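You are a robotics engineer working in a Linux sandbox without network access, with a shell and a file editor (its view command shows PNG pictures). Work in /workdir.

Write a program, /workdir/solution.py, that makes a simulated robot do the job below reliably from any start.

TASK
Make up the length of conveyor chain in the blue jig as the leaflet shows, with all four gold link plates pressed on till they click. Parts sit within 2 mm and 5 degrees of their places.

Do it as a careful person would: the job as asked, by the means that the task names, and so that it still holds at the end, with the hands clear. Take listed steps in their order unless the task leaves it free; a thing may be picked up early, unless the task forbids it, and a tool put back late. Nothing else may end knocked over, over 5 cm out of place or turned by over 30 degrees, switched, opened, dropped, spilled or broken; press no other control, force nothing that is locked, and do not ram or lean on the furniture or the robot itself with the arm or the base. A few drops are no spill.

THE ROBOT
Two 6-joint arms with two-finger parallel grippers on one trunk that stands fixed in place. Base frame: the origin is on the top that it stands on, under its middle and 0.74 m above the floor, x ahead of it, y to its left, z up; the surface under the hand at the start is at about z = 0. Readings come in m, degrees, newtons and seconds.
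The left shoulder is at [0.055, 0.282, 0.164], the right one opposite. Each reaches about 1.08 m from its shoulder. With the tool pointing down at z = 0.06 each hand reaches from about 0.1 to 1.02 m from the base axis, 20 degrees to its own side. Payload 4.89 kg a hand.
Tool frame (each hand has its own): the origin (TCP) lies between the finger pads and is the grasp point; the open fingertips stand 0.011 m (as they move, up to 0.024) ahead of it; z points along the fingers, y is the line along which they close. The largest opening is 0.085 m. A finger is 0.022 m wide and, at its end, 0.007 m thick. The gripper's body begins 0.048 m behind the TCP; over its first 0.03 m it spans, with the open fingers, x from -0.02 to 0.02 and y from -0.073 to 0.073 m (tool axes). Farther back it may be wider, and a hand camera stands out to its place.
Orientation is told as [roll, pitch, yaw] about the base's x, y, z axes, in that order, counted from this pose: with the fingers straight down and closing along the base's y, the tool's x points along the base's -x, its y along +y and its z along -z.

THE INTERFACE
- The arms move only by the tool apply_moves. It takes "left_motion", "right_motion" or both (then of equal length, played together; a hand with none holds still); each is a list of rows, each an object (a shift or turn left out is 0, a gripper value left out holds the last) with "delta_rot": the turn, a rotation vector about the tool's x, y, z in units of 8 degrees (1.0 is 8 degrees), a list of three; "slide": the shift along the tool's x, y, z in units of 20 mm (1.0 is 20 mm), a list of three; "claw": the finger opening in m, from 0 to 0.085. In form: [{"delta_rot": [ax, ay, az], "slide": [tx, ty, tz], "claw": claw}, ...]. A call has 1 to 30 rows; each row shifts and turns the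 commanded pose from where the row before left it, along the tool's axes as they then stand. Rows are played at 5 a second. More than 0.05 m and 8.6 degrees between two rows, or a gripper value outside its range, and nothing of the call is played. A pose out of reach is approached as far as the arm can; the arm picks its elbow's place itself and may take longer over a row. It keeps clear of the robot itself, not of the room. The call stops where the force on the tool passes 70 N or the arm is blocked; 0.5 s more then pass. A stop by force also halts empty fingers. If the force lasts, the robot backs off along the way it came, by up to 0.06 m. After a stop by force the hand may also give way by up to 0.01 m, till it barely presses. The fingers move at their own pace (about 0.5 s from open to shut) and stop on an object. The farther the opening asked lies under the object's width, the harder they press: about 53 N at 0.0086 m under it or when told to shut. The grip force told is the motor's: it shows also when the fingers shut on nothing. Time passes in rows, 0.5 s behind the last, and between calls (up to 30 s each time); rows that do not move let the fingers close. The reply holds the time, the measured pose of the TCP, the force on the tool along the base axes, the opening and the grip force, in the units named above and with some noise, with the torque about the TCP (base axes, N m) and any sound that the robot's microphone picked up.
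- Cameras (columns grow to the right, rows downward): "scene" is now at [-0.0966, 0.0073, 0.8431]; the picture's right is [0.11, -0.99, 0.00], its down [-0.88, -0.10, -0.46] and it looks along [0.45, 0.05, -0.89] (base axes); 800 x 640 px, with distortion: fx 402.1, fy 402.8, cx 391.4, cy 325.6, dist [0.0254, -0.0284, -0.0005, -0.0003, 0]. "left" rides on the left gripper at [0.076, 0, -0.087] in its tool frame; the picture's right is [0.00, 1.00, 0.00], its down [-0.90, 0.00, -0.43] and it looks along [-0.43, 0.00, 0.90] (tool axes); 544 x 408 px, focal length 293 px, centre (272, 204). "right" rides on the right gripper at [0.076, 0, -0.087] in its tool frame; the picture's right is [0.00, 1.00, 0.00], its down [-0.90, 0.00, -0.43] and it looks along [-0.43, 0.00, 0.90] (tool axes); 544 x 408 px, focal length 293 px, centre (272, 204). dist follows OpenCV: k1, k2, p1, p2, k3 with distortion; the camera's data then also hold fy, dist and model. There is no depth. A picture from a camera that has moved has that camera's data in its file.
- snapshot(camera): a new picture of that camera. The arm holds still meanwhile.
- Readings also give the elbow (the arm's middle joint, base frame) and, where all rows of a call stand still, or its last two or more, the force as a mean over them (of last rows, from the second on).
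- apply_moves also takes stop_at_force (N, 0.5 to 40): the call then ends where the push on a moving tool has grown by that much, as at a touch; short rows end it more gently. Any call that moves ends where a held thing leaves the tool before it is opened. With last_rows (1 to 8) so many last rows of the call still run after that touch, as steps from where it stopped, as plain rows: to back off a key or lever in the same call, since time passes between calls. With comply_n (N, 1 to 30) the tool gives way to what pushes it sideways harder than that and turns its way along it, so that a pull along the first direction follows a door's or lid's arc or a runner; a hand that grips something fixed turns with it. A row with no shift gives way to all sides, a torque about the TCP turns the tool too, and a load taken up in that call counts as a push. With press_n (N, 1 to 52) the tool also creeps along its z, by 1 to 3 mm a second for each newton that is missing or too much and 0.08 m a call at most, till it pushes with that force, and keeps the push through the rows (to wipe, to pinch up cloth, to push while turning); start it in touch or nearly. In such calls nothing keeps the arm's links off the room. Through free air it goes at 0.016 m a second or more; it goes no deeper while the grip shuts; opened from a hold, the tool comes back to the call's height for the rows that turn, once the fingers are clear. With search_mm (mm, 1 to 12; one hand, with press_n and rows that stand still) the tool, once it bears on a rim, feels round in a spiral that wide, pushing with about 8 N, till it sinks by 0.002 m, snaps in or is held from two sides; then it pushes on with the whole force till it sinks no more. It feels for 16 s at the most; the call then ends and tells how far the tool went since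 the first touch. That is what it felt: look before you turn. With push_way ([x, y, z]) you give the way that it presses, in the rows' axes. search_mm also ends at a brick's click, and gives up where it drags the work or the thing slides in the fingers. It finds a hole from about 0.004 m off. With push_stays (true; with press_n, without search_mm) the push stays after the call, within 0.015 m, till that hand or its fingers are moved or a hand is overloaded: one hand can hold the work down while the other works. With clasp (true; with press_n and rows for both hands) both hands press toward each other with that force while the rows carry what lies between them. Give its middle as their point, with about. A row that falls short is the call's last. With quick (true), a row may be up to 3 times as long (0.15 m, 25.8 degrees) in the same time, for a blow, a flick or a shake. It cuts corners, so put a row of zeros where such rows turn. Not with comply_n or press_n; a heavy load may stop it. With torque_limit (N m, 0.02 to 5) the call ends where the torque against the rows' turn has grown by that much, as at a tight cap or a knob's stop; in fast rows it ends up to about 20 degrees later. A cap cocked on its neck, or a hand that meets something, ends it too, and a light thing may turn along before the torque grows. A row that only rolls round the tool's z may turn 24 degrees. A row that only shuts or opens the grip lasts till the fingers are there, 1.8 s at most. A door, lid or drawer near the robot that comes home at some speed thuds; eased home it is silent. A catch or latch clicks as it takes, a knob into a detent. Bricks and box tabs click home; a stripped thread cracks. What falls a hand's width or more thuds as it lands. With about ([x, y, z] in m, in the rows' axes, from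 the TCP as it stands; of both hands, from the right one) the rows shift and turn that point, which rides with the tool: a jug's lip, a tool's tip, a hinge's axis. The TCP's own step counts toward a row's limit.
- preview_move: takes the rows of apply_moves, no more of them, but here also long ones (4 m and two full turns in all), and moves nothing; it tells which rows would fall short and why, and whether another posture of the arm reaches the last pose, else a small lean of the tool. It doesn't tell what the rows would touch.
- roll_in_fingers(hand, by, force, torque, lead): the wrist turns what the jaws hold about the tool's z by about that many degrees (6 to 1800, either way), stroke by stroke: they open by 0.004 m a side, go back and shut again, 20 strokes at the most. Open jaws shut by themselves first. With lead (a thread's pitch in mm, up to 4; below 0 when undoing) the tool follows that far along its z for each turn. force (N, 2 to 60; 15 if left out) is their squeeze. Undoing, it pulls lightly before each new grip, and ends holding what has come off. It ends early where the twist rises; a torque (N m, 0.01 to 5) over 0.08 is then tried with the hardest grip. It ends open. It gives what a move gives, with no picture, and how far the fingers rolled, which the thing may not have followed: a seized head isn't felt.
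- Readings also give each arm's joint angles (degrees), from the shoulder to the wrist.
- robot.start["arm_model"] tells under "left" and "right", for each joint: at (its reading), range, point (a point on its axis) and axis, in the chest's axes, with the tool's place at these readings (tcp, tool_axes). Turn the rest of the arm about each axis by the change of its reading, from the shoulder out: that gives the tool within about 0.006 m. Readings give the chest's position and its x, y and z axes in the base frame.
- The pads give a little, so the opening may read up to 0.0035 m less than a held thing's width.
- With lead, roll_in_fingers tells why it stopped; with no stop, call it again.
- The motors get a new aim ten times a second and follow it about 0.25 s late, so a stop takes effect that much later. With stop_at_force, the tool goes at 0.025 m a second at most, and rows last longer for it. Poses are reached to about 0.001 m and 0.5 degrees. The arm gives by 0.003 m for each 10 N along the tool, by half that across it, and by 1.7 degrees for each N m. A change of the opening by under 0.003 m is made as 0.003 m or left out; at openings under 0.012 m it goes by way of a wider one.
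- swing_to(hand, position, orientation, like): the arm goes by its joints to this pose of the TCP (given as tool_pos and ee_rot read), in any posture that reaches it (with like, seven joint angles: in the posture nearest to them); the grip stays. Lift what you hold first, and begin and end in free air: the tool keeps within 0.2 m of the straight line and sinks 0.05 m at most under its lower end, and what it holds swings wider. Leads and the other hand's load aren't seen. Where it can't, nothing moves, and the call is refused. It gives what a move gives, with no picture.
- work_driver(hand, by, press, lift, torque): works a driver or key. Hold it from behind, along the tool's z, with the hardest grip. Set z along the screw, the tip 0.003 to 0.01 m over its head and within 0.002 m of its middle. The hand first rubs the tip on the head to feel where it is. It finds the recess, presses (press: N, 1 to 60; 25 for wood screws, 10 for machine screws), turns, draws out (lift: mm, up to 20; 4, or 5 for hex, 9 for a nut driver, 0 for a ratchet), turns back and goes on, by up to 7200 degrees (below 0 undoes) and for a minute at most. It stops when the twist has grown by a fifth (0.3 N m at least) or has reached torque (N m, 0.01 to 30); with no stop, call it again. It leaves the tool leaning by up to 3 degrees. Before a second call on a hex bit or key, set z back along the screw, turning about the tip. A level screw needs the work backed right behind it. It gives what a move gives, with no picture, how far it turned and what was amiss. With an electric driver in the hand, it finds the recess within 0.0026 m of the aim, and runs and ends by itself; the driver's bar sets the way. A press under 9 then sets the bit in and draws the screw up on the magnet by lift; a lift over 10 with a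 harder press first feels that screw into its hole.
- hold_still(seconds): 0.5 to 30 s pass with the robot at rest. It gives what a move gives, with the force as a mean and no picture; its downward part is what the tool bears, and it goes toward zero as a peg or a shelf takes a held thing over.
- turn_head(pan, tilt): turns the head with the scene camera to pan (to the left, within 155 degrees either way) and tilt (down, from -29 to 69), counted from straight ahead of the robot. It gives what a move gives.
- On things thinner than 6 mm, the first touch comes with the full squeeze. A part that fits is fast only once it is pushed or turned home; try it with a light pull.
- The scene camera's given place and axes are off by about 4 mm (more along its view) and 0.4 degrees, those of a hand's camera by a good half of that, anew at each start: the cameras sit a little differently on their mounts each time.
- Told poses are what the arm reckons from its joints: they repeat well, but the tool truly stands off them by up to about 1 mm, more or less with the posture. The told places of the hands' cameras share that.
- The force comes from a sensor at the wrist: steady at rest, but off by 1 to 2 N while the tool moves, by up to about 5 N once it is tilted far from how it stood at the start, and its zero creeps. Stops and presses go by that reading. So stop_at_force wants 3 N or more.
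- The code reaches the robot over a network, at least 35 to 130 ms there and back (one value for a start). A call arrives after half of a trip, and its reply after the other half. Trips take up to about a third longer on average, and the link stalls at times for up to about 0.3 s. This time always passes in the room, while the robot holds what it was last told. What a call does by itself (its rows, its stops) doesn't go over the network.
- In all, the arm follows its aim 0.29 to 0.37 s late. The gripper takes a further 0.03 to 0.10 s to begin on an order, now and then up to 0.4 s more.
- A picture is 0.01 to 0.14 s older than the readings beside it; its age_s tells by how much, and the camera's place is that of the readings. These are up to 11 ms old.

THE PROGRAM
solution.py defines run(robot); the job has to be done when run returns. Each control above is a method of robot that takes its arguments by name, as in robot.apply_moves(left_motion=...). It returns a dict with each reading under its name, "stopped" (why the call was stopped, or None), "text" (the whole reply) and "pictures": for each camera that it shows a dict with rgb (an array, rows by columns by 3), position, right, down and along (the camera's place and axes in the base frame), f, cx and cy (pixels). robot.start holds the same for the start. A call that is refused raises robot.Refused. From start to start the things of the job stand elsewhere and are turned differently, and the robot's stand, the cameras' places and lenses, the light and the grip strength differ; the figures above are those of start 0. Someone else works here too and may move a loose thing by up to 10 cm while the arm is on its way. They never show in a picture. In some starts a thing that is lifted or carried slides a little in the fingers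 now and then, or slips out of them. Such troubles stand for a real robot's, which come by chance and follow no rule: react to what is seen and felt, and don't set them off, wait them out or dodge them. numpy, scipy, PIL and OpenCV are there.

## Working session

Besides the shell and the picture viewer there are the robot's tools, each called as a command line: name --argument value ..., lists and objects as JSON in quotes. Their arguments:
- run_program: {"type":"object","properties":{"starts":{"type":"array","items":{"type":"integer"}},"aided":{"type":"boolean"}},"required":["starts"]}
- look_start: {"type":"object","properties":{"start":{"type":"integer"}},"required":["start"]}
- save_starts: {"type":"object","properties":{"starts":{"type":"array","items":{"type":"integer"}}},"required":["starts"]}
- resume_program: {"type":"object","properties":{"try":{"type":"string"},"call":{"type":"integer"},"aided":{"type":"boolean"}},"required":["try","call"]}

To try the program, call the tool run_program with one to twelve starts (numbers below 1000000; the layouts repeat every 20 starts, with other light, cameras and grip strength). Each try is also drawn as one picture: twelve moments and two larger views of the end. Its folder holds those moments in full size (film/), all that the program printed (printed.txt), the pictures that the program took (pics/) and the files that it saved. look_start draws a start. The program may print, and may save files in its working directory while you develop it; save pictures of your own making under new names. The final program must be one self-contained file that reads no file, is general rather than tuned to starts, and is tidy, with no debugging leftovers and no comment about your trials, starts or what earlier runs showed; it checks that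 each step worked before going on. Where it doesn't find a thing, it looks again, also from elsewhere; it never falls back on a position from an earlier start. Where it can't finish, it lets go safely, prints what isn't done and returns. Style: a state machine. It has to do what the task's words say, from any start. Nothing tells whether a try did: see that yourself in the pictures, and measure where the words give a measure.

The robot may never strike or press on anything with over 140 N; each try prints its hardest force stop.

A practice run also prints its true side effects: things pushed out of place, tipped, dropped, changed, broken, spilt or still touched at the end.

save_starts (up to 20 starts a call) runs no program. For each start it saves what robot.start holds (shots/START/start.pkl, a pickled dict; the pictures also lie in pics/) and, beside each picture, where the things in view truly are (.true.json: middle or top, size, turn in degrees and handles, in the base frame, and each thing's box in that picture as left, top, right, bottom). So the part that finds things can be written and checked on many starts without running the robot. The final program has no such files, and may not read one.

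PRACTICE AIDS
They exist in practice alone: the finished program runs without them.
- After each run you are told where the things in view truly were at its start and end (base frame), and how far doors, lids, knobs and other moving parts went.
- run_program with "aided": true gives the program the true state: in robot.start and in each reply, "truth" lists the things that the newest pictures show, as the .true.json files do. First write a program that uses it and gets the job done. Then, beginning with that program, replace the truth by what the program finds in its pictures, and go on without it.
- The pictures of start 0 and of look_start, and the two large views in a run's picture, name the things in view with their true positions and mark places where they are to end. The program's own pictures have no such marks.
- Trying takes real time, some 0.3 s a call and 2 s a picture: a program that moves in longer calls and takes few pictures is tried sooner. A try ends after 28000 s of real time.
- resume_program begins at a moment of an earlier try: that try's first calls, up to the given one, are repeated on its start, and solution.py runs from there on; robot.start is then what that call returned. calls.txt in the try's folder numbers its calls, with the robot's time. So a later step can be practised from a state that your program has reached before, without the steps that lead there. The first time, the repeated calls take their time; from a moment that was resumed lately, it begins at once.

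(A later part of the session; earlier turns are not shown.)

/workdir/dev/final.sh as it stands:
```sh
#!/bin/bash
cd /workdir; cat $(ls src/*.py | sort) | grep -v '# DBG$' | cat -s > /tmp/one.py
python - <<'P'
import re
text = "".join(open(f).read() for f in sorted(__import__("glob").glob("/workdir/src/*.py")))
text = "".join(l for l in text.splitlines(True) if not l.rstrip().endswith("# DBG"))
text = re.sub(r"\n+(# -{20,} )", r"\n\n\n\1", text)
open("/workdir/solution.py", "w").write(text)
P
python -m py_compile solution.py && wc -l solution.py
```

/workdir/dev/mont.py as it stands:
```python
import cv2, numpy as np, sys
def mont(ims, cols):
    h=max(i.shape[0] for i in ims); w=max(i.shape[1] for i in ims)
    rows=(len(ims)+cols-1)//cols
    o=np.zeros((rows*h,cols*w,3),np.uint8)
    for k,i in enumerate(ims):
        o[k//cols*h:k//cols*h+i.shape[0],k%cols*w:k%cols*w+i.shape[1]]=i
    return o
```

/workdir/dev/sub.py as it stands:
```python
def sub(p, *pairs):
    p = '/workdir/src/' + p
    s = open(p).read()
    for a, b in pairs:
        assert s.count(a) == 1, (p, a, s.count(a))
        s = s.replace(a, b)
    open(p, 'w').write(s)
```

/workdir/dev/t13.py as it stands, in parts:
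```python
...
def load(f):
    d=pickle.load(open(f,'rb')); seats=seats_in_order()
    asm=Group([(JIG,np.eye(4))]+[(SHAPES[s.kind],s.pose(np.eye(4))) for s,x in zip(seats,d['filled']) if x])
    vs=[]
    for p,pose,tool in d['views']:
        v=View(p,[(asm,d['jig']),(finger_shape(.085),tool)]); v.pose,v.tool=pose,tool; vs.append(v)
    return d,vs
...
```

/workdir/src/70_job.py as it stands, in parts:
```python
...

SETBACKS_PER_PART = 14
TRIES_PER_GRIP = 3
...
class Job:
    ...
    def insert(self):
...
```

```bash
cd /workdir; grep -v "^calib\|jig score\|^\[(" runs/048_start200/log.txt | cut -c1-170 | sed -n 1,50p; echo ...; awk '/locate link plate 3/{f=1} f' runs/048_start200/log.txt | grep -v "^\[(" | cut -c1-170 | head -110
```

```text
[219.2] survey carrier link 1
[332.9] locate carrier link 2
  #11 locate score 0.33 n 209 at [181.72 -52.26  -0.01] yaw 102.8 tilt 0.0 
  truth [] fit mid [201.56 -51.63  19.48]
  #12 search score 0.29 n 419 at [178.8  -52.65  -0.55] yaw -87.3 tilt 0.1 
  #13 search score 0.29 n 419 at [178.8  -52.65  -0.55] yaw -87.3 tilt 0.1 
carrier link 2: it does not lie where it seemed to
[376.2] survey carrier link 2
[387.2] locate carrier link 2
  #14 locate score 0.32 n 209 at [ 111.93 -196.79   -0.65] yaw -137.1 tilt 0.0 
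  truth [] fit mid [ 100.61 -201.33   19.45]
  #15 search score 0.31 n 426 at [ 123.24 -201.9    -0.74] yaw 88.7 tilt 0.5 
  #16 search score 0.31 n 426 at [ 123.24 -201.9    -0.74] yaw 88.7 tilt 0.5 
carrier link 2: it does not lie where it seemed to
[436.0] survey carrier link 2
[473.8] locate carrier link 2
  #17 locate score 0.19 n 132 at [379.01 -14.    -0.62] yaw 6.2 tilt 0.0 
  truth [([0.332, 0.135, 0.032], -90.0, 0), ([0.335, 0.025, 0.045], -168.0, 98)] fit mid [335.25  24.56  43.9 ]
  #18 search score 0.76 n 512 at [340.1    2.09  24.1 ] yaw -167.9 tilt 98.0 
  #19 search score 0.76 n 512 at [340.1    2.09  24.1 ] yaw -167.9 tilt 98.0 
  grip 3.2 right 0.0413 34 (array([ 0.22, -0.24, -0.  ]), 0, 64)
  #20 approach score 0.78 n 266 at [339.92   2.15  24.66] yaw -167.9 tilt 97.9 [ 0.16  0.57  0.02 -0.09  0.05  0.18]
  gripped 0.0417 65.4 [ 0.28  0.54 -0.51  0.21  0.24 -0.1 ]
  landed [ 0.89 -0.44  0.21  0.01  0.4  -0.39] [ 1.3 -1.2  0.7]
carrier link 2: set down, to be taken anew
[565.3] locate carrier link 2
  #21 locate score 0.87 n 192 at [ 217.2  -236.15    0.03] yaw -134.8 tilt 0.0 
  grip 0.6 left 0.0413 0 None
  #22 approach score 0.88 n 211 at [ 217.18 -235.81   -0.34] yaw -134.8 tilt 0.1 [-0.23 -0.26 -0.37 -0.06 -0.01  0.03]
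  gripped 0.0417 65.8 [ 0.24 -0.19 -0.55  0.1   0.05  0.23]
  #23 held score 0.82 n 183 at [310.54   8.21  62.41] yaw -89.7 tilt 0.1 [ 0.26  0.52 -0.7   0.11 -0.05  0.5 ]
  #24 seat score 0.85 n 515 at [309.92  39.77  -0.83] yaw -89.8 tilt 0.1 
  seat off [ 0.12 -0.02 -0.22 -0.21  0.01  0.08]
  mouth [0.04 0.37 0.15 0.11 0.1 ] down [0.08 0.4  0.31] [-0.4  1.3  2.5]
  #25 seat score 0.85 n 525 at [309.93  39.77  -0.97] yaw -89.8 tilt 0.1 
  seat off [ 0.12 -0.02 -0.36 -0.08  0.02  0.11]
  #26 placed score 0.85 n 211 at [310.4    7.92  11.41] yaw -89.7 tilt 0.1 [ 0.12  0.36  0.35 -0.18  0.08  0.07]
[621.8] locate pin link 1
  #27 locate score 0.81 n 137 at [184.87 -51.74  -0.66] yaw 114.8 tilt 0.0 
  grip 0.1 left 0.0413 0 None
  #28 approach score 0.87 n 138 at [184.9  -51.87  -0.66] yaw 115.0 tilt 0.0 [-0.13  0.03 -0.   -0.02  0.    0.12]
  gripped 0.0417 65.5 [ 0.16 -0.63 -0.57 -0.12  0.03 -0.15]
  #29 held score 0.75 n 116 at [309.55  72.01  62.93] yaw 90.3 tilt 0.1 [-0.27 -0.   -0.38  0.15  0.02 -0.15]
  #30 seat score 0.81 n 663 at [310.26  39.87  -0.77] yaw -89.9 tilt 0.1 
  seat off [-0.03 -0.24 -0.13  0.08 -0.03  0.02]
  mouth [-0.29  0.6   0.04 -0.01  0.22] down [-0.49  0.52  0.11] [-0.4  0.   4.1]
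  #31 seat score 0.80 n 727 at [310.24  39.57  -0.61] yaw -89.8 tilt 0.1 
  seat off [-0.32 -0.16  0.    0.1  -0.    0.13]
  #32 placed score 0.80 n 137 at [309.85  71.    11.45] yaw -89.6 tilt 0.0 [ 0.34 -0.23  0.1  -0.09  0.08  0.16]
[654.0] locate pin link 2
...
[1009.7] locate link plate 3
  #77 locate score 0.97 n 116 at [483.78 -15.72  14.12] yaw -2.6 tilt 0.0 
  grip 0.1 right 0.023 0 None
  #78 approach score 0.98 n 116 at [483.82 -15.69  14.18] yaw -2.6 tilt 0.0 [ 0.03  0.03  0.06 -0.   -0.    0.04]
  gripped 0.0216 65.9 [ 0.03  0.29 -0.05 -0.09  0.    0.13]
  ! 1031.5 [] stopped in row 12 (right hand): the held thing left the tool; the commanded pose is now the measured one [325.2   8.6  87.3] 0.0033
link plate 3: stopped in row 12 (right hand): the held thing left the tool; the commanded pose is now the measured one
LOST at [325.2   8.6  87.3] 1032.5
[1034.9] survey link plate 3
[1052.8] locate link plate 3
  #79 locate score 0.27 n 116 at [411.79   3.02  13.92] yaw 28.5 tilt 0.0 
  truth [([0.435, -0.003, 0.002], 92.0, 180)] fit mid [409.46   2.38  34.48]
  #80 search score 0.30 n 272 at [407.7    2.74  33.6 ] yaw 126.4 tilt 63.9 
  #81 search score 0.30 n 272 at [407.7    2.74  33.6 ] yaw 126.4 tilt 63.9 
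link plate 3: it does not lie where it seemed to
[1086.2] survey link plate 3
[1096.8] locate link plate 3
  #82 locate score 0.26 n 39 at [306.38  89.2   13.38] yaw 144.7 tilt 0.0 
  truth [([0.31, 0.072, 0.047], 90.0, 0)] fit mid [315.31  71.45  46.92]
  #83 search score 0.31 n 205 at [316.59  71.44  45.38] yaw -93.9 tilt 39.9 
  #84 search score 0.31 n 205 at [316.59  71.44  45.38] yaw -93.9 tilt 39.9 
link plate 3: it does not lie where it seemed to
[1132.2] survey link plate 3
[1096.8] locate link plate 3
  #85 locate score 0.96 n 116 at [435.05  -2.77  -0.04] yaw 92.1 tilt 0.0 
  grip 0.1 right 0.023 0 None
  #86 approach score 0.95 n 116 at [434.9   -2.73  -0.05] yaw 92.1 tilt 0.0 [ 0.05  0.14 -0.    0.    0.01  0.04]
link plate 3: the fingers stopped short of it
[1178.5] survey link plate 3
[1193.8] locate link plate 3
  #87 locate score 0.21 n 116 at [406.5   -0.51  13.94] yaw 0.2 tilt 0.0 
  truth [([0.31, 0.072, 0.047], 90.0, 0)] fit mid [402.82 -20.76  42.37]
  #88 search score 0.23 n 291 at [401.08 -21.05  41.44] yaw 22.1 tilt 62.1 
  #89 search score 0.23 n 291 at [401.08 -21.05  41.44] yaw 22.1 tilt 62.1 
link plate 3: it does not lie where it seemed to
[1230.5] survey link plate 3
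[1247.1] locate link plate 3
  #90 locate score 0.99 n 116 at [434.73  -2.37  -0.6 ] yaw 92.2 tilt 0.0 
  grip 0.3 right 0.025 0 (array([ 0.44, -0.3 , -0.  ]), 0, 0)
  #91 approach score 0.94 n 116 at [434.77  -2.76  -0.54] yaw 92.2 tilt 0.0 [-0.39 -0.03  0.07  0.    0.01  0.02]
link plate 3: the fingers stopped short of it
[1294.4] survey link plate 3
[1305.8] locate link plate 3
  #92 locate score 0.98 n 116 at [435.15  -2.83  -0.04] yaw 92.0 tilt 0.0 
  grip 0.3 right 0.025 0 (array([ 0.44, -0.3 , -0.  ]), 0, 0)
  #93 approach score 0.97 n 116 at [434.77  -2.75  -0.03] yaw 92.1 tilt 0.0 [0.09 0.38 0.01 0.   0.01 0.08]
link plate 3: the fingers met something on the way down
[1334.3] survey link plate 3
[1350.2] locate link plate 3
  #94 locate score 0.98 n 116 at [434.93  -2.66  -0.5 ] yaw 92.1 tilt 0.0 
  grip 0.8 right 0.0548 0 (array([ 0.44, -0.3 , -0.  ]), 0, 0)
  #95 approach score 0.97 n 116 at [435.04  -2.78  -0.37] yaw 92.2 tilt 0.0 [-0.13 -0.1   0.13 -0.01 -0.    0.16]
link plate 3: the fingers stopped short of it
[1398.9] survey link plate 3
[1410.2] locate link plate 3
  #96 locate score 0.97 n 116 at [434.84  -2.5   -0.1 ] yaw 92.1 tilt 0.0 
  grip 0.8 right 0.0568 0 (array([ 0.44, -0.31, -0.  ]), 0, 0)
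  #97 approach score 0.98 n 116 at [434.88  -2.87  -0.09] yaw 92.1 tilt 0.0 [-0.37 -0.03  0.01  0.   -0.    0.02]
  gripped 0.0567 66.0 [ 0.23 -0.46 -0.61 -0.01 -0.1   0.03]
  ! 1450.6 ['thud'] stopped in row 14 (right hand): the held thing left the tool; the commanded pose is now the measured one [ 463.2 -105.7  140.1] 0.0372
link plate 3: stopped in row 14 (right hand): the held thing left the tool; the commanded pose is now the measured one
LOST at [ 463.1 -105.8  140. ] 1451.6
[1451.6] survey link plate 3
[1466.0] locate link plate 3
  #98 locate score 0.96 n 116 at [460.55 -91.81  -0.19] yaw 8.3 tilt 0.0 
  grip 0.0 right 0.023 0 None
  #99 approach score 0.96 n 116 at [460.32 -91.69  -0.26] yaw 8.5 tilt 0.0 [-0.2   0.15 -0.07  0.    0.    0.11]
  gripped 0.0216 65.6 [-1.1   0.13 -0.49 -0.1  -0.01  0.15]
  #100 held score 0.86 n 96 at [309.26   8.03  62.68] yaw 89.9 tilt 0.6 [ 0.   -0.01 -0.35  0.02 -0.28  0.06]
  #101 seat score 0.65 n 668 at [310.16  40.08   0.53] yaw -89.8 tilt 0.2 
  seat off [ 0.27 -0.45  0.64  0.21  0.05  0.06]
  mouth [-0.1   0.53 -0.02 -0.17  0.19] down [ 0.22  0.3  -0.55] [0.2 0.  2.9]
  touched [-0.26 -0.06  0.67  0.05  0.01 -0.13] [0.4 0.4 0.9]
  pressed [0] [-0.66 -0.67  0.77 -0.05 -0.19 -0.03] [-6.  -8.2 54.1] 0.012 20.900000000000016
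link plate 3: it has not clicked
  grip 40.0 right 0.025 0 (array([ 0.44, -0.3 , -0.  ]), 0, 0)
  #102 approach score 0.87 n 101 at [310.51   8.21  45.1 ] yaw 90.0 tilt 0.2 [-0.19 -0.15 -0.03 -0.   -0.   -0.17]
  gripped 0.0237 65.9 [-0.13  0.27  2.29  0.05  0.01  0.2 ]
  landed [ 0.03 -0.2  -0.01  0.    0.    0.2 ] [0.1 0.1 0.6]
link plate 3: set down, to be taken anew
[1553.1] locate link plate 3
  #103 locate score 0.95 n 116 at [ 438.49 -301.78   -0.11] yaw 90.4 tilt 0.0 
  grip 6.7 right 0.025 63 (array([ 0.44, -0.3 ,  0.03]), 121, 58)
  #104 approach score 0.97 n 116 at [ 438.32 -301.64   -0.05] yaw 90.3 tilt 0.0 [ 0.14  0.17  0.06 -0.   -0.01 -0.14]
  gripped 0.0237 65.9 [-0.48 -0.39 -0.65  0.2   0.19 -0.  ]
  landed [-0.57  0.4   0.35  0.1   0.1  -0.  ] [-2.1  0.9 -1.7]
link plate 3: set down, to be taken anew
[1593.1] locate link plate 3
  #105 locate score 0.97 n 116 at [ 438.21 -288.52   -0.06] yaw 90.6 tilt 0.0 
  grip 0.1 right 0.023 0 None
  #106 approach score 0.95 n 116 at [ 438.18 -288.51   -0.12] yaw 90.7 tilt 0.0 [ 0.01  0.03 -0.06  0.   -0.01  0.11]
  gripped 0.0216 65.2 [ 0.21  0.42  0.05  0.1  -0.01 -0.03]
  #107 held score 0.85 n 97 at [308.92   8.53  62.69] yaw 90.2 tilt 0.1 [ 0.08  0.08  0.06  0.02  0.2  -0.01]
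  #108 seat score 0.75 n 573 at [309.26  40.51   0.41] yaw -89.9 tilt 0.6 
  seat off [ 0.68  0.18  0.5   0.61  0.03 -0.01]
  mouth [ 0.01  0.02 -0.03  0.04  0.09] down [ 0.07 -0.44  1.2 ] [-1.4 -1.7  8. ]
  touched [ 0.16 -0.02 -1.27 -0.15  0.06 -0.1 ] [-0.1  0.1  1.2]
  ! 1643.5 ['snap']  [310.4   8.8  73.2] 0.012
  pressed [1] [-0.04  0.39  0.03 -0.35  0.07  0.  ] [-4.7 -7.4 35.9] 0.012 13.700000000000017
[1647.3] locate link plate 4
  #109 locate score 0.97 n 116 at [490.58 108.01  14.08] yaw 177.5 tilt 0.0 
  grip 0.2 right 0.023 0 None
  #110 approach score 0.97 n 116 at [490.24 107.76  14.04] yaw 177.4 tilt 0.0 [ 0.33  0.27 -0.04  0.   -0.02 -0.1 ]
  gripped 0.0216 65.4 [ 0.45  0.02 -0.09 -0.01 -0.02 -0.01]
  #111 held score 0.87 n 97 at [309.96 -55.12  62.81] yaw -89.6 tilt 0.3 [-0.04  0.02 -0.22  0.02  0.19  0.15]
  #112 seat score 0.68 n 540 at [309.98  40.04   0.78] yaw -89.9 tilt 0.3 
  seat off [-0.01  0.25  0.47 -0.3   0.23 -0.03]
  mouth [-0.58 -0.5   0.06  0.1  -0.13] down [-0.5   0.28  0.9 ] [-0.6 -0.6  8.6]
  touched [-0.66 -0.08 -1.25  0.14  0.19  0.28] [-0.1  0.2  1.5]
  ! 1693.4 ['snap']  [310.8 -54.8  73. ] 0.012
```

```bash
cd /workdir; cat src/30_scene.py src/45_cell.py; sed -n 100,287p src/10_geometry.py; python - <<'E'
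import json,glob
f=glob.glob('/workdir/shots/0/**/*scene*.true.json',recursive=True)[0]
d=json.load(open(f))
for t in (d if isinstance(d,list) else d.get('things',d)):
    if 'rest' in t['name'] or 'plate' in t['name']: print(t)
E
```

```text
# ---------------------------------------------------------------------------------- survey

def disc(diameter):
    return cv2.getStructuringElement(cv2.MORPH_ELLIPSE, (diameter, diameter))


def opened(mask, diameter):
    return cv2.morphologyEx(mask.astype(np.uint8), cv2.MORPH_OPEN, disc(diameter)) > 0


def closed(mask, diameter):
    return cv2.morphologyEx(mask.astype(np.uint8), cv2.MORPH_CLOSE, disc(diameter)) > 0


def grown(mask, diameter):
    return cv2.dilate(mask.astype(np.uint8), disc(diameter)) > 0


def patches(mask, least):
    """The mask's connected patches of at least so many cells, largest first."""
    _, labels, stats, _ = cv2.connectedComponentsWithStats(mask.astype(np.uint8))
    areas = stats[1:, cv2.CC_STAT_AREA]
    return [labels == label + 1 for label in np.argsort(-areas) if areas[label] >= least]


def hull_of(mask):
    hull = np.zeros(mask.shape, np.uint8)
    cv2.fillConvexPoly(hull, cv2.convexHull(cv2.findNonZero(mask.astype(np.uint8))), 1)
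    return hull > 0


@dataclass(eq=False)
class Lead:
    """A spot on the table near which a part of about this kind seems to lie."""
    spot: np.ndarray
    kind: str
    doubt: float = 0.0
    radius: float = 0.035


class TableMap:
    """A picture laid flat on the table and sorted by colour, with the wood as the reference."""
    CELL = 2 * MM

    def __init__(self, view, robot_spheres):
        self.view = view
        x, y = np.meshgrid(np.arange(-0.1, 1.0, self.CELL), np.arange(-0.9, 0.9, self.CELL), indexing="ij")
        self.grid = np.stack([x, y, np.zeros_like(x)], -1)
        coarse = self.grid[::2, ::2]
        rays = unit(coarse - view.eye)
        seen = view.shows(coarse.reshape(-1, 3)).reshape(rays.shape[:2]) & (rays @ view.pose[:3, 2] > 0)
        for *centre, radius in robot_spheres:
            if not near(centre, view.eye, radius + 0.03):
                seen &= rays @ (centre - view.eye) < np.sqrt(np.sum((centre - view.eye) ** 2) - radius ** 2)
        self.seen = np.kron(seen, np.ones((2, 2), bool))[:x.shape[0], :x.shape[1]]
        light = cv2.GaussianBlur(view.sample(view.project(self.grid)), (0, 0), 0.6)
        red, green, blue = np.log(as_shown(light) + 6).transpose(2, 0, 1)
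        middle = self.seen & (x > 0.05) & (x < 0.55) & (np.abs(y) < 0.6)
        warmth, yellowness = red - blue, green - blue
        wood = np.percentile(warmth[middle], 65)
        self.warmth = warmth - wood
        self.wood = self.seen & (np.abs(self.warmth) < 0.2)
        self.yellowness = yellowness - np.median(yellowness[middle & self.wood])
        share = cv2.blur(self.wood.astype(np.float32), (61, 61))
        usual = np.median(green[middle & self.wood])
        self.brightness = green - (cv2.blur(green * self.wood, (61, 61)) + 0.02 * usual) / (share + 0.02)
        self.gold = self.seen & (self.yellowness > 0.25)
        self.dark = self.seen & (self.brightness < -0.5) & (self.warmth < -0.15) & ~self.gold
        self.steel = self.seen & (self.warmth < -0.3) & (self.brightness > -0.35)
        self.table = hull_of(patches(opened(self.wood, 9), 1)[0])

    def jig_guesses(self):
        """Poses, either way round, of each blue patch that is as large as the jig."""
        blue = closed(self.table & self.seen & (self.warmth < -1.0), 9)
        for patch in patches(blue, 4000):
            (x, y), (a, b), angle = cv2.minAreaRect(self.grid[patch][:, :2].astype(np.float32) / MM)
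            if 300 < max(a, b) < 440 and 80 < min(a, b) < 150:
                middle = self.view.dropped(np.array([x, y, 0]) * MM, JIG_TOP)
                for turn in (0, 180):
                    yield frame((*middle[:2], 0), (0, 0, angle + turn + 90 * (a < b))) @ frame((0, -0.014, 0))

    def leaflet_patch(self):
        pale = self.table & self.seen & (self.warmth < -0.3) & (self.brightness > 0.15)
        return next(iter(patches(opened(closed(opened(pale, 3), 5), 9), 3000)), None)

    def solids(self):
        """The wall behind the table and the leaflet, each as planes (outward normal, offset)."""
        found = [np.array([[-1, 0, 0, -self.grid[self.table][:, 0].max()]])]
        patch = self.leaflet_patch()
        if patch is not None:
            columns = np.flatnonzero(patch.any(0))
            foot = self.grid[patch.argmax(0)[columns], columns][:, :2]
            mid_foot = foot[len(foot) // 4:-len(foot) // 4].astype(np.float32)
            way = cv2.fitLine(mid_foot, cv2.DIST_L1, 0, 1e-4, 1e-4).ravel()
            front = np.sign(way[1]) * np.array([-way[1], way[0]])
            along = foot[np.abs((foot - way[2:]) @ front) < 0.015] @ way[:2]
            lean = unit(np.array([*front, 0.5]))
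            found.append(np.array([[*lean, lean[:2] @ way[2:]], [0, 0, 1, 0.27],
                                   [*way[:2], 0, along.max() + 0.005], [*-way[:2], 0, 0.005 - along.min()]]))
        return found

    def leads(self, jig):
        """Where loose parts seem to lie, apart from the jig."""
        free = self.table & ~grown(~self.table, 9)
        flat = carry(inverse(jig), self.view.dropped(self.grid, JIG_TOP / 2)) / MM
        free &= (np.abs(flat[..., 0]) > 191) | (np.abs(flat[..., 1] - 14) > 60)
        leaflet = self.leaflet_patch()
        if leaflet is not None:
            free &= ~grown(hull_of(leaflet), 7)
        off_rest = free.copy()
        for patch in patches(opened(closed((self.dark | grown(self.gold, 7)) & free, 5), 25), 2000):
            box = cv2.boxPoints(cv2.minAreaRect(cv2.findNonZero(patch.astype(np.uint8))))
            off_rest &= ~grown(cv2.fillConvexPoly(np.zeros(patch.shape, np.uint8), box.round().astype(int), 1), 7)
        found = []
        for mask, kind, level, area in ((closed(self.gold & free, 5), "link plate", REST_TOP, 330),
                                        (closed(opened(self.dark & off_rest, 2), 5), "roller link", 0.016, 500),
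                                        (closed(opened(self.steel & off_rest, 3), 5), "pin link", 0.008, 750)):
            for patch in patches(opened(mask, 3), 70):
                spots = self.view.dropped(self.grid[patch], level)[:, :2].astype(np.float32)
                count, rounds = max(1, round(len(spots) / area)), (cv2.TERM_CRITERIA_MAX_ITER, 20, 0)
                middles = cv2.kmeans(spots, count, None, rounds, 3, cv2.KMEANS_PP_CENTERS)[2]
                forked = kind == "pin link" and len(spots) / count > 540
                found += [Lead(spot.astype(float), "carrier link" if forked else kind, int(len(spots) < 0.4 * area))
                          for spot in middles]
        return found

    def newcomers(self, before, assembly, jig):
        """The spots where something has come to lie since the map `before`, but for the parts in their seats."""
        change = np.abs(self.brightness - before.brightness) + np.abs(self.warmth - before.warmth)
        fresh = (change > 0.4) & self.table & self.seen & before.seen & ~self.wood & ~grown(before.gold & ~self.gold, 7)
        seated, back = np.zeros_like(fresh), inverse(jig)
        for shape, pose, _ in assembly.members[1:]:
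            own = inverse(pose) @ back
            round_it = np.linalg.norm(self.grid - (jig @ pose)[:3, 3], axis=2) < 0.1
            seated[round_it] |= shape.hides(carry(own, self.grid[round_it]), carry(own, self.view.eye))
        return [self.view.dropped(self.grid[patch], 0.016)[:, :2].mean(0)
                for patch in patches(closed(opened(fresh & ~grown(seated, 7), 3), 9), 25)]

    def clutter(self, but):
        """Whatever lies on the table, but for the thing at the given spot, as spheres."""
        spots = self.grid[::5, ::5][(self.table & self.seen & opened(~self.wood, 3))[::5, ::5]]
        spots = spots[np.linalg.norm(spots[:, :2] - but, axis=1) > 0.06]
        return np.c_[spots[:, :2], np.tile([0.03, 0.018], (len(spots), 1))]

    @cached_property
    def free_spots(self):
        """A few spots well inside the table with bare wood all round, the roomiest first."""
        bare = self.table & closed(self.wood, 5)
        room = cv2.distanceTransform(bare.astype(np.uint8), cv2.DIST_L2, 3) * self.CELL
        room *= (self.grid[..., 0] > 0.15) & (self.grid[..., 0] < 0.55) & (np.abs(self.grid[..., 1]) < 0.5)
        spots = []
        while room.max() > 0.06 and len(spots) < 8:
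            spots.append(self.grid[np.unravel_index(room.argmax(), room.shape)][:2])
            room *= np.linalg.norm(self.grid[..., :2] - spots[-1], axis=2) > 0.12
        return spots

ARM_MARGIN = 0.010
ABOVE_PARTS = 0.06
LEEWAY = np.array([(1, 1), (1, -1), (-1, -1), (-1, 1)]) * 2.5 * MM


class Cell:
    """Both arms and what stands round them; plans and makes the moves through free air."""
    PARKING = (150, 165, 110)

    def __init__(self, robot):
        self.arms = [Arm(robot, "right"), Arm(robot, "left")]
        self.solids = []

    def other(self, arm):
        return self.arms[1 - self.arms.index(arm)]

    def gap_to_solids(self, spheres):
        return min((((spheres[:, :3] @ planes[:, :3].T - planes[:, 3]).max(1) - spheres[:, 3]).min()
                    for planes in self.solids), default=np.inf)

    def clearance(self, arm, pose, other_body):
        """The least gap between the arm at this pose and anything else; below zero won't do."""
        body = arm.body(pose)
        if body is None or abs(arm.roll(pose)) > ROLL_LIMIT:
            return -1.0
        return min(gap_between(body, MAST), gap_between(body, other_body) - ARM_MARGIN,
                   gap_between(body[-len(GRIPPER):], body[:SHOULDER_BEADS]), self.gap_to_solids(body))

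    def room_for(self, arm, poses):
        """The clearance at these poses and the parking pan of the other arm that gives it."""
        other, best = self.other(arm), (-1.0, None)
        for pan in sorted(self.PARKING, key=lambda pan: pan != other.pan):
            other_body = other.body(other.parked(pan))
            gap = min(min(self.clearance(arm, pose, other_body) for pose in poses), AMPLE)
            if gap > best[0] + 0.002:
                best = gap, pan
            if gap == AMPLE:
                break
        return best

    def crowding(self, arm, poses):
        """A cost that grows as the room at these poses runs out; infinite where there is none."""
        gap = self.room_for(arm, poses)[0]
        return np.inf if gap < 0 else 5 * (1 - gap / AMPLE) ** 3

    def effort(self, arm, poses):
        """A cost for going to these poses, which favours room, the arm in use and a small turn."""
        turn = abs(arm.roll(poses[0]) - arm.roll(arm.aim))
        return self.crowding(arm, poses) + 0.6 * (arm.pan is not None) + turn / 600 + (arm.roll(poses[0]) / 250) ** 4

    def spheres(self):
        """The whole robot as it stands, a little enlarged."""
        return np.vstack([MAST] + [arm.body(arm.pose, check=False) for arm in self.arms]) + (0, 0, 0, 0.01)

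    def routes(self, arm, goal):
        """Courses to the goal: those that keep clear, shortest first, then the one that comes nearest to it."""
        other = self.other(arm)
        other_body = other.body(other.aim, check=False)
        (heading0, out0, z0), (heading1, out1, z1) = arm.polar(arm.aim)[:3], arm.polar(goal)[:3]
        levels = sorted({max(z, min(z0, z1)) for z in (0, 0.2, 0.33)} | {max(z0, z1)})
        plans = [[]] + [[(heading0, out0, max(z, z0)), (heading1, out1, max(z, z1))] for z in levels]
        for z in levels:
            for out in (0.28, 0.36, 0.46):
                plans.append([((heading0 + heading1) / 2, out, z)])
                plans.append([(heading0, out, max(z, z0)), (heading1, out, max(z, z1))])
            plans += [[(heading0, out1, z)], [(heading1, out0, z)]]
            plans += [[tuple(arm.polar(tool_pose((0.3, y, z)))[:3])] for y in (-0.15, 0.0, 0.15)]
        ends = min(max(self.clearance(arm, arm.aim, other_body), 0), self.clearance(arm, goal, other_body))
        low = min(arm.lowest(arm.aim), arm.lowest(goal), ABOVE_PARTS) - 0.004
        wanted, best = min(AMPLE, 0.8 * ends), (-0.01, None)
        for poses in sorted((arm.course(arm.aim, goal, plan) for plan in plans), key=len):
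            if min(map(arm.lowest, poses)) > low:
                gap = min(self.clearance(arm, pose, other_body) for pose in poses)
                if gap >= wanted:
                    yield poses
                elif gap > best[0]:
                    best = gap, poses
        if best[1] is not None:
            yield best[1]

    def follow(self, arm, goal, then=(), **options):
        """Take the first route that the robot agrees to, with leeway for `then`; False where there is none."""
        sways = [shifted(pose, *sway) for last in then for pose in (goal, last) for sway in LEEWAY]
        for poses in islice(self.routes(arm, goal), 4):
            if arm.can_follow([*poses[::-len(poses) // 20][::-1], *sways]):
                arm.pan = None
                arm.go(*poses, **options)
                return True
        return False

    def park(self, arm, pan=PARKING[0]):
        if arm.pan != pan:
            if not self.follow(arm, arm.parked(pan), within=0.008):
                arm.pan = None
                arm.go(shifted(arm.aim, dz=0.04), within=0.008)
                raise Setback(f"there is no free way for the {arm.hand} arm")
            arm.pan = pan

    def park_both(self):
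        for arm in sorted(self.arms, key=lambda arm: arm.pan is not None):
            self.park(arm)

    def travel(self, arm, goal, then=(), **options):
        """Bring the hand to the goal, with the other arm parked so as to leave room for `then` too.
        Returns False, with this arm unmoved, where there is no room."""
        gap, pan = self.room_for(arm, [goal, *then])
        if gap < 0:
            return False
        self.park(self.other(arm), pan)
        return self.follow(arm, goal, then, **options)

def circle(x, y, radius, start=0, end=360):
    angles = np.radians(np.linspace(start, end, 33))
    return np.c_[x + radius * np.cos(angles), y + radius * np.sin(angles)]


def rectangle(x0, x1, y0, y1):
    return np.array([(x0, y0), (x1, y0), (x1, y1), (x0, y1), (x0, y0)], float)


def link_outline(fork=False):
    """Outline of a chain plate (mm): x runs through both pins, a carrier's fork points to +y."""
    lobe = circle(15.875, 0, 12.5, -116, 116)
    waist = [(8.6, 10.55), (6.5, 10.07)]
    prong = [(10, 11.05), (10, 22), (24, 40.1), (24, 58.1), (19, 58.1), (0, 39.3)]
    half = np.vstack([np.array(waist[::-1]) * (1, -1), lobe, prong if fork else waist])
    return np.vstack([half, half[::-1] * (-1, 1), half[:1]])


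def trace(outline, z, spacing=2.0):
    """Evenly spaced points and their tangents along a polyline at the height z (all mm)."""
    outline = np.asarray(outline, float)
    run = np.r_[0, np.cumsum(np.linalg.norm(np.diff(outline, axis=0), axis=1))]
    count = max(2, round(run[-1] / spacing))
    stops = (np.arange(count) + 0.5) * run[-1] / count

    def along(s):
        return np.c_[np.interp(s, run, outline[:, 0]), np.interp(s, run, outline[:, 1]),
                     np.full(count, float(z))]

    return np.hstack([along(stops) * MM, unit(along(stops + 0.4) - along(stops - 0.4))])


def link_core(z, fork=False):
    """Points well inside a chain plate, at the height z (mm)."""
    lines = [circle(-15.875, 0, 8.8), circle(15.875, 0, 8.8), [(0, -8), (0, 8)]]
    lines += [[(side * 5, 12), (side * 5, 28), (side * 21, 52)] for side in (-1, 1) if fork]
    return np.vstack([trace(line, z, 6)[:, :3] for line in lines])


class Prism:
    """An outline drawn up from z0 to z1 (mm), for telling what it hides."""
    CELLS = 5

    def __init__(self, outline, z0, z1):
        self.low = np.r_[outline.min(0), z0 + 0.1]
        self.high = np.r_[outline.max(0), z1 - 0.1]
        corners = np.round((outline - self.low[:2]) * self.CELLS).astype(np.int32) + 2
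        inside = np.zeros(corners.max(0)[::-1] + 3, np.uint8)
        cv2.fillPoly(inside, [corners], 1)
        self.inside = cv2.erode(inside, np.ones((3, 3), np.uint8)) > 0

    def covers(self, spots):
        cells = np.round((spots[..., :2] - self.low[:2]) * self.CELLS).astype(int) + 2
        cells = np.clip(cells, 0, np.array(self.inside.shape[::-1]) - 1)
        return self.inside[cells[..., 1], cells[..., 0]]

    def hides(self, points, eye):
        rays = eye - points
        rays[np.abs(rays) < 1e-9] = 1e-9
        a, b = (self.low - points) / rays, (self.high - points) / rays
        enter = np.maximum(np.minimum(a, b).max(1), 0.006)
        leave = np.minimum(np.maximum(a, b).min(1), 1.0)
        hidden = enter < leave
        steps = np.linspace(enter[hidden], leave[hidden], 10).T[..., None]
        hidden[hidden] = self.covers(points[hidden, None] + steps * rays[hidden, None]).any(1)
        return hidden


class Shape:
    """A rigid thing as sharp edges, upright rods (x, y, radius, z0, z1 in mm) and solid prisms.
    The points of its core show its colour."""

    def __init__(self, edges=(), rods=(), prisms=(), colour=None, core=()):
        self.colour = colour
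        self.core = np.vstack(core) if core else np.zeros((0, 3))
        self.sharp = np.vstack(edges) if edges else np.zeros((0, 6))
        self.rods = rods
        self.prisms = list(prisms) + [Prism(circle(x, y, r), z0, z1) for x, y, r, z0, z1 in rods]

    def edges(self, eye):
        """Points and tangents of the sharp edges and of the rods' flanks as seen from the eye."""
        found = [self.sharp]
        for x, y, radius, z0, z1 in self.rods:
            away = eye[:2] / MM - (x, y)
            if np.hypot(*away) < 0.25 * abs(eye[2] / MM - z1):
                continue
            z = np.arange(z0 + 3, z1 - 1, 3.0)
            spread = np.arccos(min(1.0, radius / np.hypot(*away)))
            for angle in np.arctan2(away[1], away[0]) + np.array([-spread, spread]):
                flank = np.tile([x + radius * np.cos(angle), y + radius * np.sin(angle)], (len(z), 1))
                found.append(np.c_[flank * MM, z * MM, np.tile([0, 0, 1], (len(z), 1))])
        found = np.vstack(found)
        return found[:, :3], found[:, 3:]

    def hides(self, points, eye):
        hidden = np.zeros(len(points), bool)
        for prism in self.prisms:
            hidden |= prism.hides(points / MM, eye / MM)
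        return hidden

    def heights(self, points):
        """The height of the shape's top straight over or under each point; far down where it has none."""
        return np.max([np.where(prism.covers(points / MM), prism.high[2] * MM, -1.0) for prism in self.prisms], axis=0)


class Group:
    """Several shapes, each with its pose, taken as one rigid thing."""
    colour = None

    def __init__(self, members):
        self.members = [(shape, pose, inverse(pose)) for shape, pose in members]

    def edges(self, eye):
        points, tangents = [], []
        for shape, pose, back in self.members:
            own_points, own_tangents = shape.edges(carry(back, eye))
            points.append(carry(pose, own_points))
            tangents.append(own_tangents @ pose[:3, :3].T)
        return np.vstack(points), np.vstack(tangents)

    def hides(self, points, eye):
        return np.any([shape.hides(carry(back, points), carry(back, eye)) for shape, _, back in self.members], axis=0)

    def heights(self, points):
        return np.max([shape.heights(carry(back, points)) + pose[2, 3] for shape, pose, back in self.members], axis=0)


def pin_link_shape(fork, faces=(4,)):
    outline = link_outline(fork)
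    pins = (-15.875, 15.875)
    return Shape([trace(outline, z) for z in faces] + [trace(circle(x, 0, 3.8), 40, 1.5) for x in pins],
                 [(x, 0, 4.76, 4, 39.2) for x in pins], [Prism(outline, 0, 4)], "steel",
                 [link_core(2, fork), *((x * MM, 0, z * MM) for x in pins for z in range(8, 40, 4))])


def roller_link_shape():
    outline, top = link_outline(), ROLLER_HEIGHT / MM
    holes = [trace(circle(x, 0, 5.3), z, 1.5) for x in (-15.875, 15.875) for z in (0, top)]
    return Shape([trace(outline, z) for z in (0, 4.5, top - 4.5, top)] + holes,
                 [(x, 0, 9.5, 3.5, top - 4.5) for x in (-15.875, 15.875)],
                 [Prism(outline, 0, 4.5), Prism(outline, top - 4.5, top)], "black", [link_core(2), link_core(top - 2)])


def link_plate_shape(faces=(4,)):
    outline = link_outline()
    holes = [trace(circle(x, 0, 5.17), z, 1.5) for x in (-15.875, 15.875) for z in faces]
    return Shape([trace(outline, z) for z in faces] + holes, (), [Prism(outline, 0, 4)], "gold", [link_core(2)])


def jig_shape():
    """The jig's frame lies on the table under the chain's middle; x runs along the chain, from
    pocket 1 to pocket 4, and y points to the side where the forks stick out."""
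    base = rectangle(-185, 185, -40, 68)
    rails = [rectangle(-155.4, 155.4, -19.1, -13.5)]
    rails += [rectangle(a, b, 13.5, 19.1) for a, b in ((-155.4, -106.5), (-84, 20.5), (43, 155.4))]
    edges = [trace(base, 11.1, 6)]
    edges += [trace([(a[0], y), (b[0], y)], 18.9, 6)
              for (a, b, *_), y in zip(rails, (-19.1, 19.1, 19.1, 19.1))]
    for side in (-1, 1):
        edges += [trace(circle(side * 174, y, 5), 12.3) for y in (-29, 57)]
        edges += [trace(circle(side * 142.875, 0, 11.1), 16, 3), trace(circle(side * 142.875, 0, 3.8), 52.1)]
        edges += [trace([(x, -10), (x, 10)], 15.5) for x in np.arange(-2, 3) * 63.5 + side * 2.93]
    posts = [Prism(circle(x, 0, 5.2), 16, 51) for x in (-142.875, 142.875)]
    return Shape(edges, (), [Prism(base, 0, 11.5), *posts, *(Prism(rail, 12, 18.6) for rail in rails)])


def fingertip_reach(opening):
    """How far the fingertips stand ahead of the TCP; they swing on an arc as they close."""
    return np.interp(opening, (0, 0.015, 0.03, 0.04, 0.05, 0.06, 0.07, 0.085),
                     (0.024, 0.0243, 0.0235, 0.0224, 0.0208, 0.0187, 0.016, 0.0109))


def finger_shape(opening):
    """What the gripper hides from its own camera, in the tool frame."""
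    half, tip = opening / 2 / MM - 0.7, fingertip_reach(opening) / MM + 0.7
    boxes = [(12.2, half, half + 10, tip - 40, tip), (10, half, half + 18, tip - 45, tip - 4),
             (18, half, 80, tip - 70, tip - 33), (21, min(half, 10), 80, -90, -45)]
    return Shape(prisms=[Prism(rectangle(-x, x, side * y0, side * y1), z0, z1)
                         for x, y0, y1, z0, z1 in boxes for side in (-1, 1)])


SHAPES = {"carrier link": pin_link_shape(True), "pin link": pin_link_shape(False),
          "roller link": roller_link_shape(), "link plate": link_plate_shape()}
TUMBLED_SHAPES = {"carrier link": pin_link_shape(True, (0, 4)), "pin link": pin_link_shape(False, (0, 4)),
                  "roller link": roller_link_shape(), "link plate": link_plate_shape((0, 4))}
JIG = jig_shape()

{'name': 'link plate', 'centre': [0.491, 0.15, 0.016], 'size': [0.057, 0.024, 0.004], 'yaw': -3.0, 'tilt': 0, 'foot_top_z': [0.014, 0.018], 'box': [359, 252, 371, 272]}
{'name': 'link plate', 'centre': [0.489, 0.092, 0.016], 'size': [0.057, 0.024, 0.004], 'yaw': -3.0, 'tilt': 0, 'foot_top_z': [0.014, 0.018], 'box': [382, 255, 394, 274]}
{'name': 'link plate', 'centre': [0.486, 0.034, 0.016], 'size': [0.057, 0.024, 0.004], 'yaw': -3.0, 'tilt': 0, 'foot_top_z': [0.014, 0.018], 'box': [405, 258, 417, 278]}
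{'name': 'link plate', 'centre': [0.483, -0.024, 0.016], 'size': [0.057, 0.024, 0.004], 'yaw': -3.0, 'tilt': 0, 'foot_top_z': [0.014, 0.018], 'box': [429, 260, 440, 280]}
{'name': 'plate rest', 'centre': [0.487, 0.063, 0.007], 'size': [0.23, 0.072, 0.014], 'yaw': -93.0, 'tilt': 0, 'foot_top_z': [0.0, 0.014], 'box': [352, 252, 447, 287]}
```

```bash
cd /workdir; python - <<'E'
import cv2,pickle,sys
sys.path.insert(0,'dev')
from mont import mont
ims=[]
for n in (80,88):
    d=pickle.load(open(f'runs/048_start200/s{n:03d}.pkl','rb'))
    for p,_,_ in d['views']:
        im=p['rgb'][::-1,::-1,::-1]
        ims.append(cv2.resize((255*(im/255.)**.6).astype('uint8'),None,fx=1.3,fy=1.3,interpolation=cv2.INTER_CUBIC))
cv2.imwrite('dev/a.png',mont(ims,2))
E
```

```text
(no output)
```

View /workdir/dev/a.png

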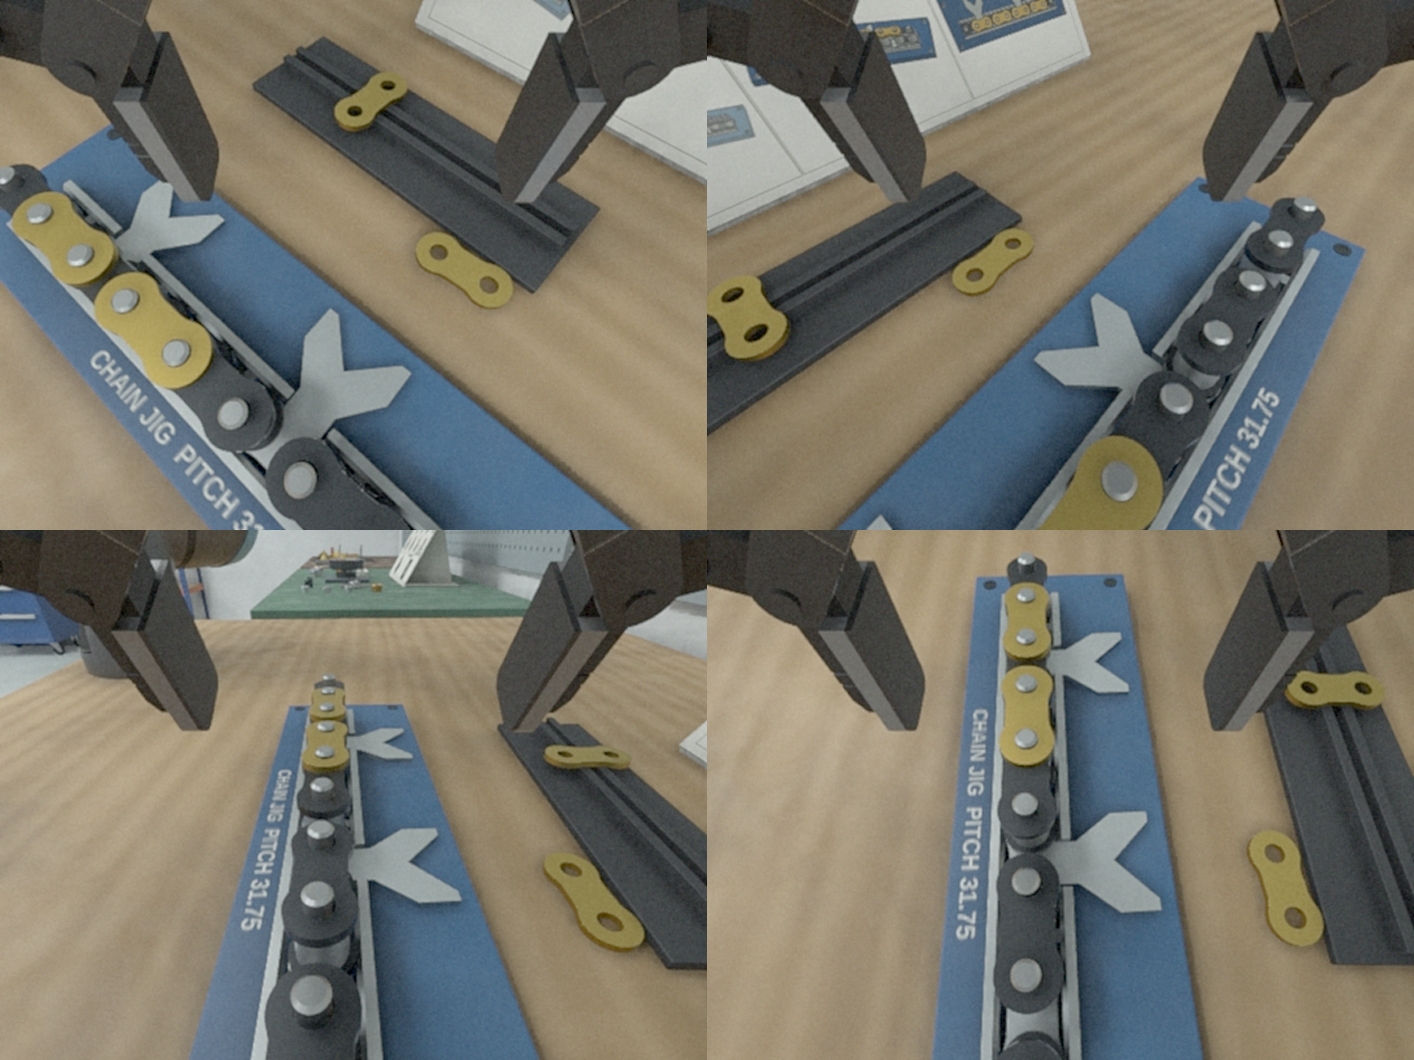

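```bash
cd /workdir; awk '/locate link plate 3/{f=1} f' runs/048_start200/log.txt | grep "^\[(" | cut -c1-330 | head -8; ls runs/048_start200/pics | grep scene | grep png | tail -12; sed -n 1,98p src/10_geometry.py
```

```text
[('lin', 426, -1, 0), ('lin', 493, 112, 0), ('lin', 480, 176, np.float64(-0.9048952198967284)), ('lin', 422, 3, np.float64(-1.8199689383716604)), ('lin', 492, 115, np.float64(-1.1146277604633938)), ('lin', 367, 15, np.float64(-2.2037267942936696)), ('lin', 459, 37, np.float64(-1.5452162435247643)), ('lin', 454, -18, np.float64(-
[('lin', 426, 0, 0), ('lin', 494, 112, 0), ('lin', 481, 178, np.float64(-0.8920949561188993)), ('lin', 422, 5, np.float64(-1.8206049586428796)), ('lin', 493, 115, np.float64(-1.1112953288570837)), ('lin', 367, 15, np.float64(-2.204368412531718)), ('lin', 453, -18, np.float64(-1.5846578256427057)), ('lin', 458, 38, np.float64(-1.
[('lin', 426, -1, 0), ('lin', 494, 112, 0), ('lin', 481, 178, np.float64(-0.8902907328110645)), ('lin', 422, 5, np.float64(-1.8206806762402739)), ('lin', 493, 114, np.float64(-1.1100998364747943)), ('lin', 367, 15, np.float64(-2.204867761017048)), ('lin', 454, -17, np.float64(-1.578558078825601)), ('lin', 458, 38, np.float64(-1.
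[('lin', 426, 0, 0), ('lin', 492, 112, 0), ('lin', 435, -3, 0.0), ('lin', 480, 178, np.float64(-0.8939386352189567)), ('lin', 422, 6, np.float64(-1.82161895409154)), ('lin', 492, 115, np.float64(-1.1166618638455927)), ('lin', 367, 15, np.float64(-2.204744282063241)), ('lin', 459, 37, np.float64(-1.5448873432810797)), ('lin', 453
[('lin', 425, -1, 0), ('lin', 493, 113, 0), ('lin', 435, -3, 0.0), ('lin', 480, 176, np.float64(-0.9009713594511957)), ('lin', 421, 5, np.float64(-1.825611023067355)), ('lin', 492, 115, np.float64(-1.116885670806945)), ('lin', 367, 15, np.float64(-2.204867761017048)), ('lin', 453, -18, np.float64(-1.5839583938175088)), ('lin', 4
[('lin', 493, 113, 0), ('lin', 426, -1, 0), ('lin', 435, -2, 0.0), ('lin', 481, 178, np.float64(-0.8879937078119806)), ('lin', 422, 6, np.float64(-1.8222443134366328)), ('lin', 493, 114, np.float64(-1.1096598772584605)), ('lin', 367, 15, np.float64(-2.204867761017048)), ('lin', 459, 37, np.float64(-1.545678403707758)), ('lin', 4
[('lin', 426, 1, 0), ('lin', 492, 112, 0), ('lin', 435, -3, 0.0), ('lin', 481, 178, np.float64(-0.8872223438415341)), ('lin', 422, 4, np.float64(-1.819523912653918)), ('lin', 492, 115, np.float64(-1.1148482612756783)), ('lin', 367, 15, np.float64(-2.20412145746898)), ('lin', 458, 38, np.float64(-1.5461571784704133)), ('lin', 454
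[('lin', 425, -1, 0), ('lin', 493, 112, 0), ('lin', 435, -3, 0.0), ('lin', 480, 176, np.float64(-0.9004158552191561)), ('lin', 422, 5, np.float64(-1.8190480533841527)), ('lin', 493, 115, np.float64(-1.1130184127262668)), ('lin', 367, 15, np.float64(-2.204757476219431)), ('lin', 458, 38, np.float64(-1.5474539375498404)), ('lin', 
191_scene.png
207_scene.png
576_scene.png
590_scene.png
605_scene.png
628_scene.png
643_scene.png
669_scene.png
688_scene.png
714_scene.png
737_scene.png
893_scene.png
"""Make up a length of conveyor chain in the blue jig, as the leaflet shows.

Order of work: carrier links into pockets 1 and 3, pin links into pockets 2 and 4, five roller
links over the pins, then four link plates, each pressed on till it clicks.

The scene camera finds things roughly. The hand cameras, calibrated on the jig, measure them by
fitting edge models: where a part lies, how it sits in the fingers, and whether it is home.
Lengths are in metres and angles in degrees. Poses are 4 x 4 matrices in the base frame.
"""
import re
from dataclasses import dataclass, field, replace
from functools import cache, cached_property
from itertools import chain, islice, product

import cv2
import numpy as np
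from scipy.optimize import least_squares
from scipy.spatial.transform import Rotation

MM = 1e-3
PITCH = 31.75 * MM
JIG_TOP = 12 * MM
PLATE_THICK = 4 * MM
PIN_HEIGHT = 40 * MM
ROLLER_HEIGHT = 28.55 * MM
REST_TOP = 14 * MM
THICKNESS = {"roller link": ROLLER_HEIGHT, "link plate": PLATE_THICK}


# ---------------------------------------------------------------------------------- poses

def frame(position=(0, 0, 0), rpy=(0, 0, 0)):
    pose = np.eye(4)
    pose[:3, :3] = Rotation.from_euler("xyz", rpy, degrees=True).as_matrix()
    pose[:3, 3] = position
    return pose


def twist(step):
    """Pose from a shift (mm) and a rotation vector (degrees)."""
    pose = np.eye(4)
    pose[:3, :3] = Rotation.from_rotvec(step[3:6], degrees=True).as_matrix()
    pose[:3, 3] = np.asarray(step[:3]) * MM
    return pose


def untwist(pose):
    return np.r_[pose[:3, 3] / MM, Rotation.from_matrix(pose[:3, :3]).as_rotvec(degrees=True)]


def inverse(pose):
    back = np.eye(4)
    back[:3, :3] = pose[:3, :3].T
    back[:3, 3] = -pose[:3, :3].T @ pose[:3, 3]
    return back


def carry(pose, points):
    return np.asarray(points) @ pose[:3, :3].T + pose[:3, 3]


def shifted(pose, dx=0.0, dy=0.0, dz=0.0):
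    return frame((dx, dy, dz)) @ pose


def at_height(pose, z):
    return shifted(pose, dz=z - pose[2, 3])


def yaw_of(pose):
    return np.degrees(np.arctan2(pose[1, 0], pose[0, 0]))


def tilt_of(pose):
    return np.degrees(np.arccos(np.clip(pose[2, 2], -1, 1)))


def alike(pose, other, distance, angle):
    gap = untwist(inverse(other) @ pose)
    return np.linalg.norm(gap[:3]) * MM < distance and np.linalg.norm(gap[3:]) < angle


def near(point, other, distance):
    return np.linalg.norm(np.subtract(point, other)) < distance


def unit(vectors):
    return vectors / np.maximum(np.linalg.norm(vectors, axis=-1, keepdims=True), 1e-12)


FINGERS_DOWN = frame(rpy=(0, 180, 0))
HALF_TURN = frame(rpy=(0, 0, 180))


def tool_pose(position, yaw=0.0, pitch=0.0):
    return frame(position, (0, pitch, yaw)) @ FINGERS_DOWN
```

```bash
cd /workdir/dev; python - <<'E'
from sub import sub
sub('70_job.py',('SETBACKS_PER_PART = 14','SETBACKS_PER_PART = 20'))
E
cd ..; dev/final.sh; awk 'length>120{print FILENAME": "FNR": "length}' solution.py; grep -n "DBG\|dbg\|truth\|open(" solution.py; python -m pyflakes solution.py 2>/dev/null; cp solution.py dev/final_v3.py; rm -rf dev/src_bak4; cp -r src dev/src_bak4
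```

```text
1956 solution.py
```

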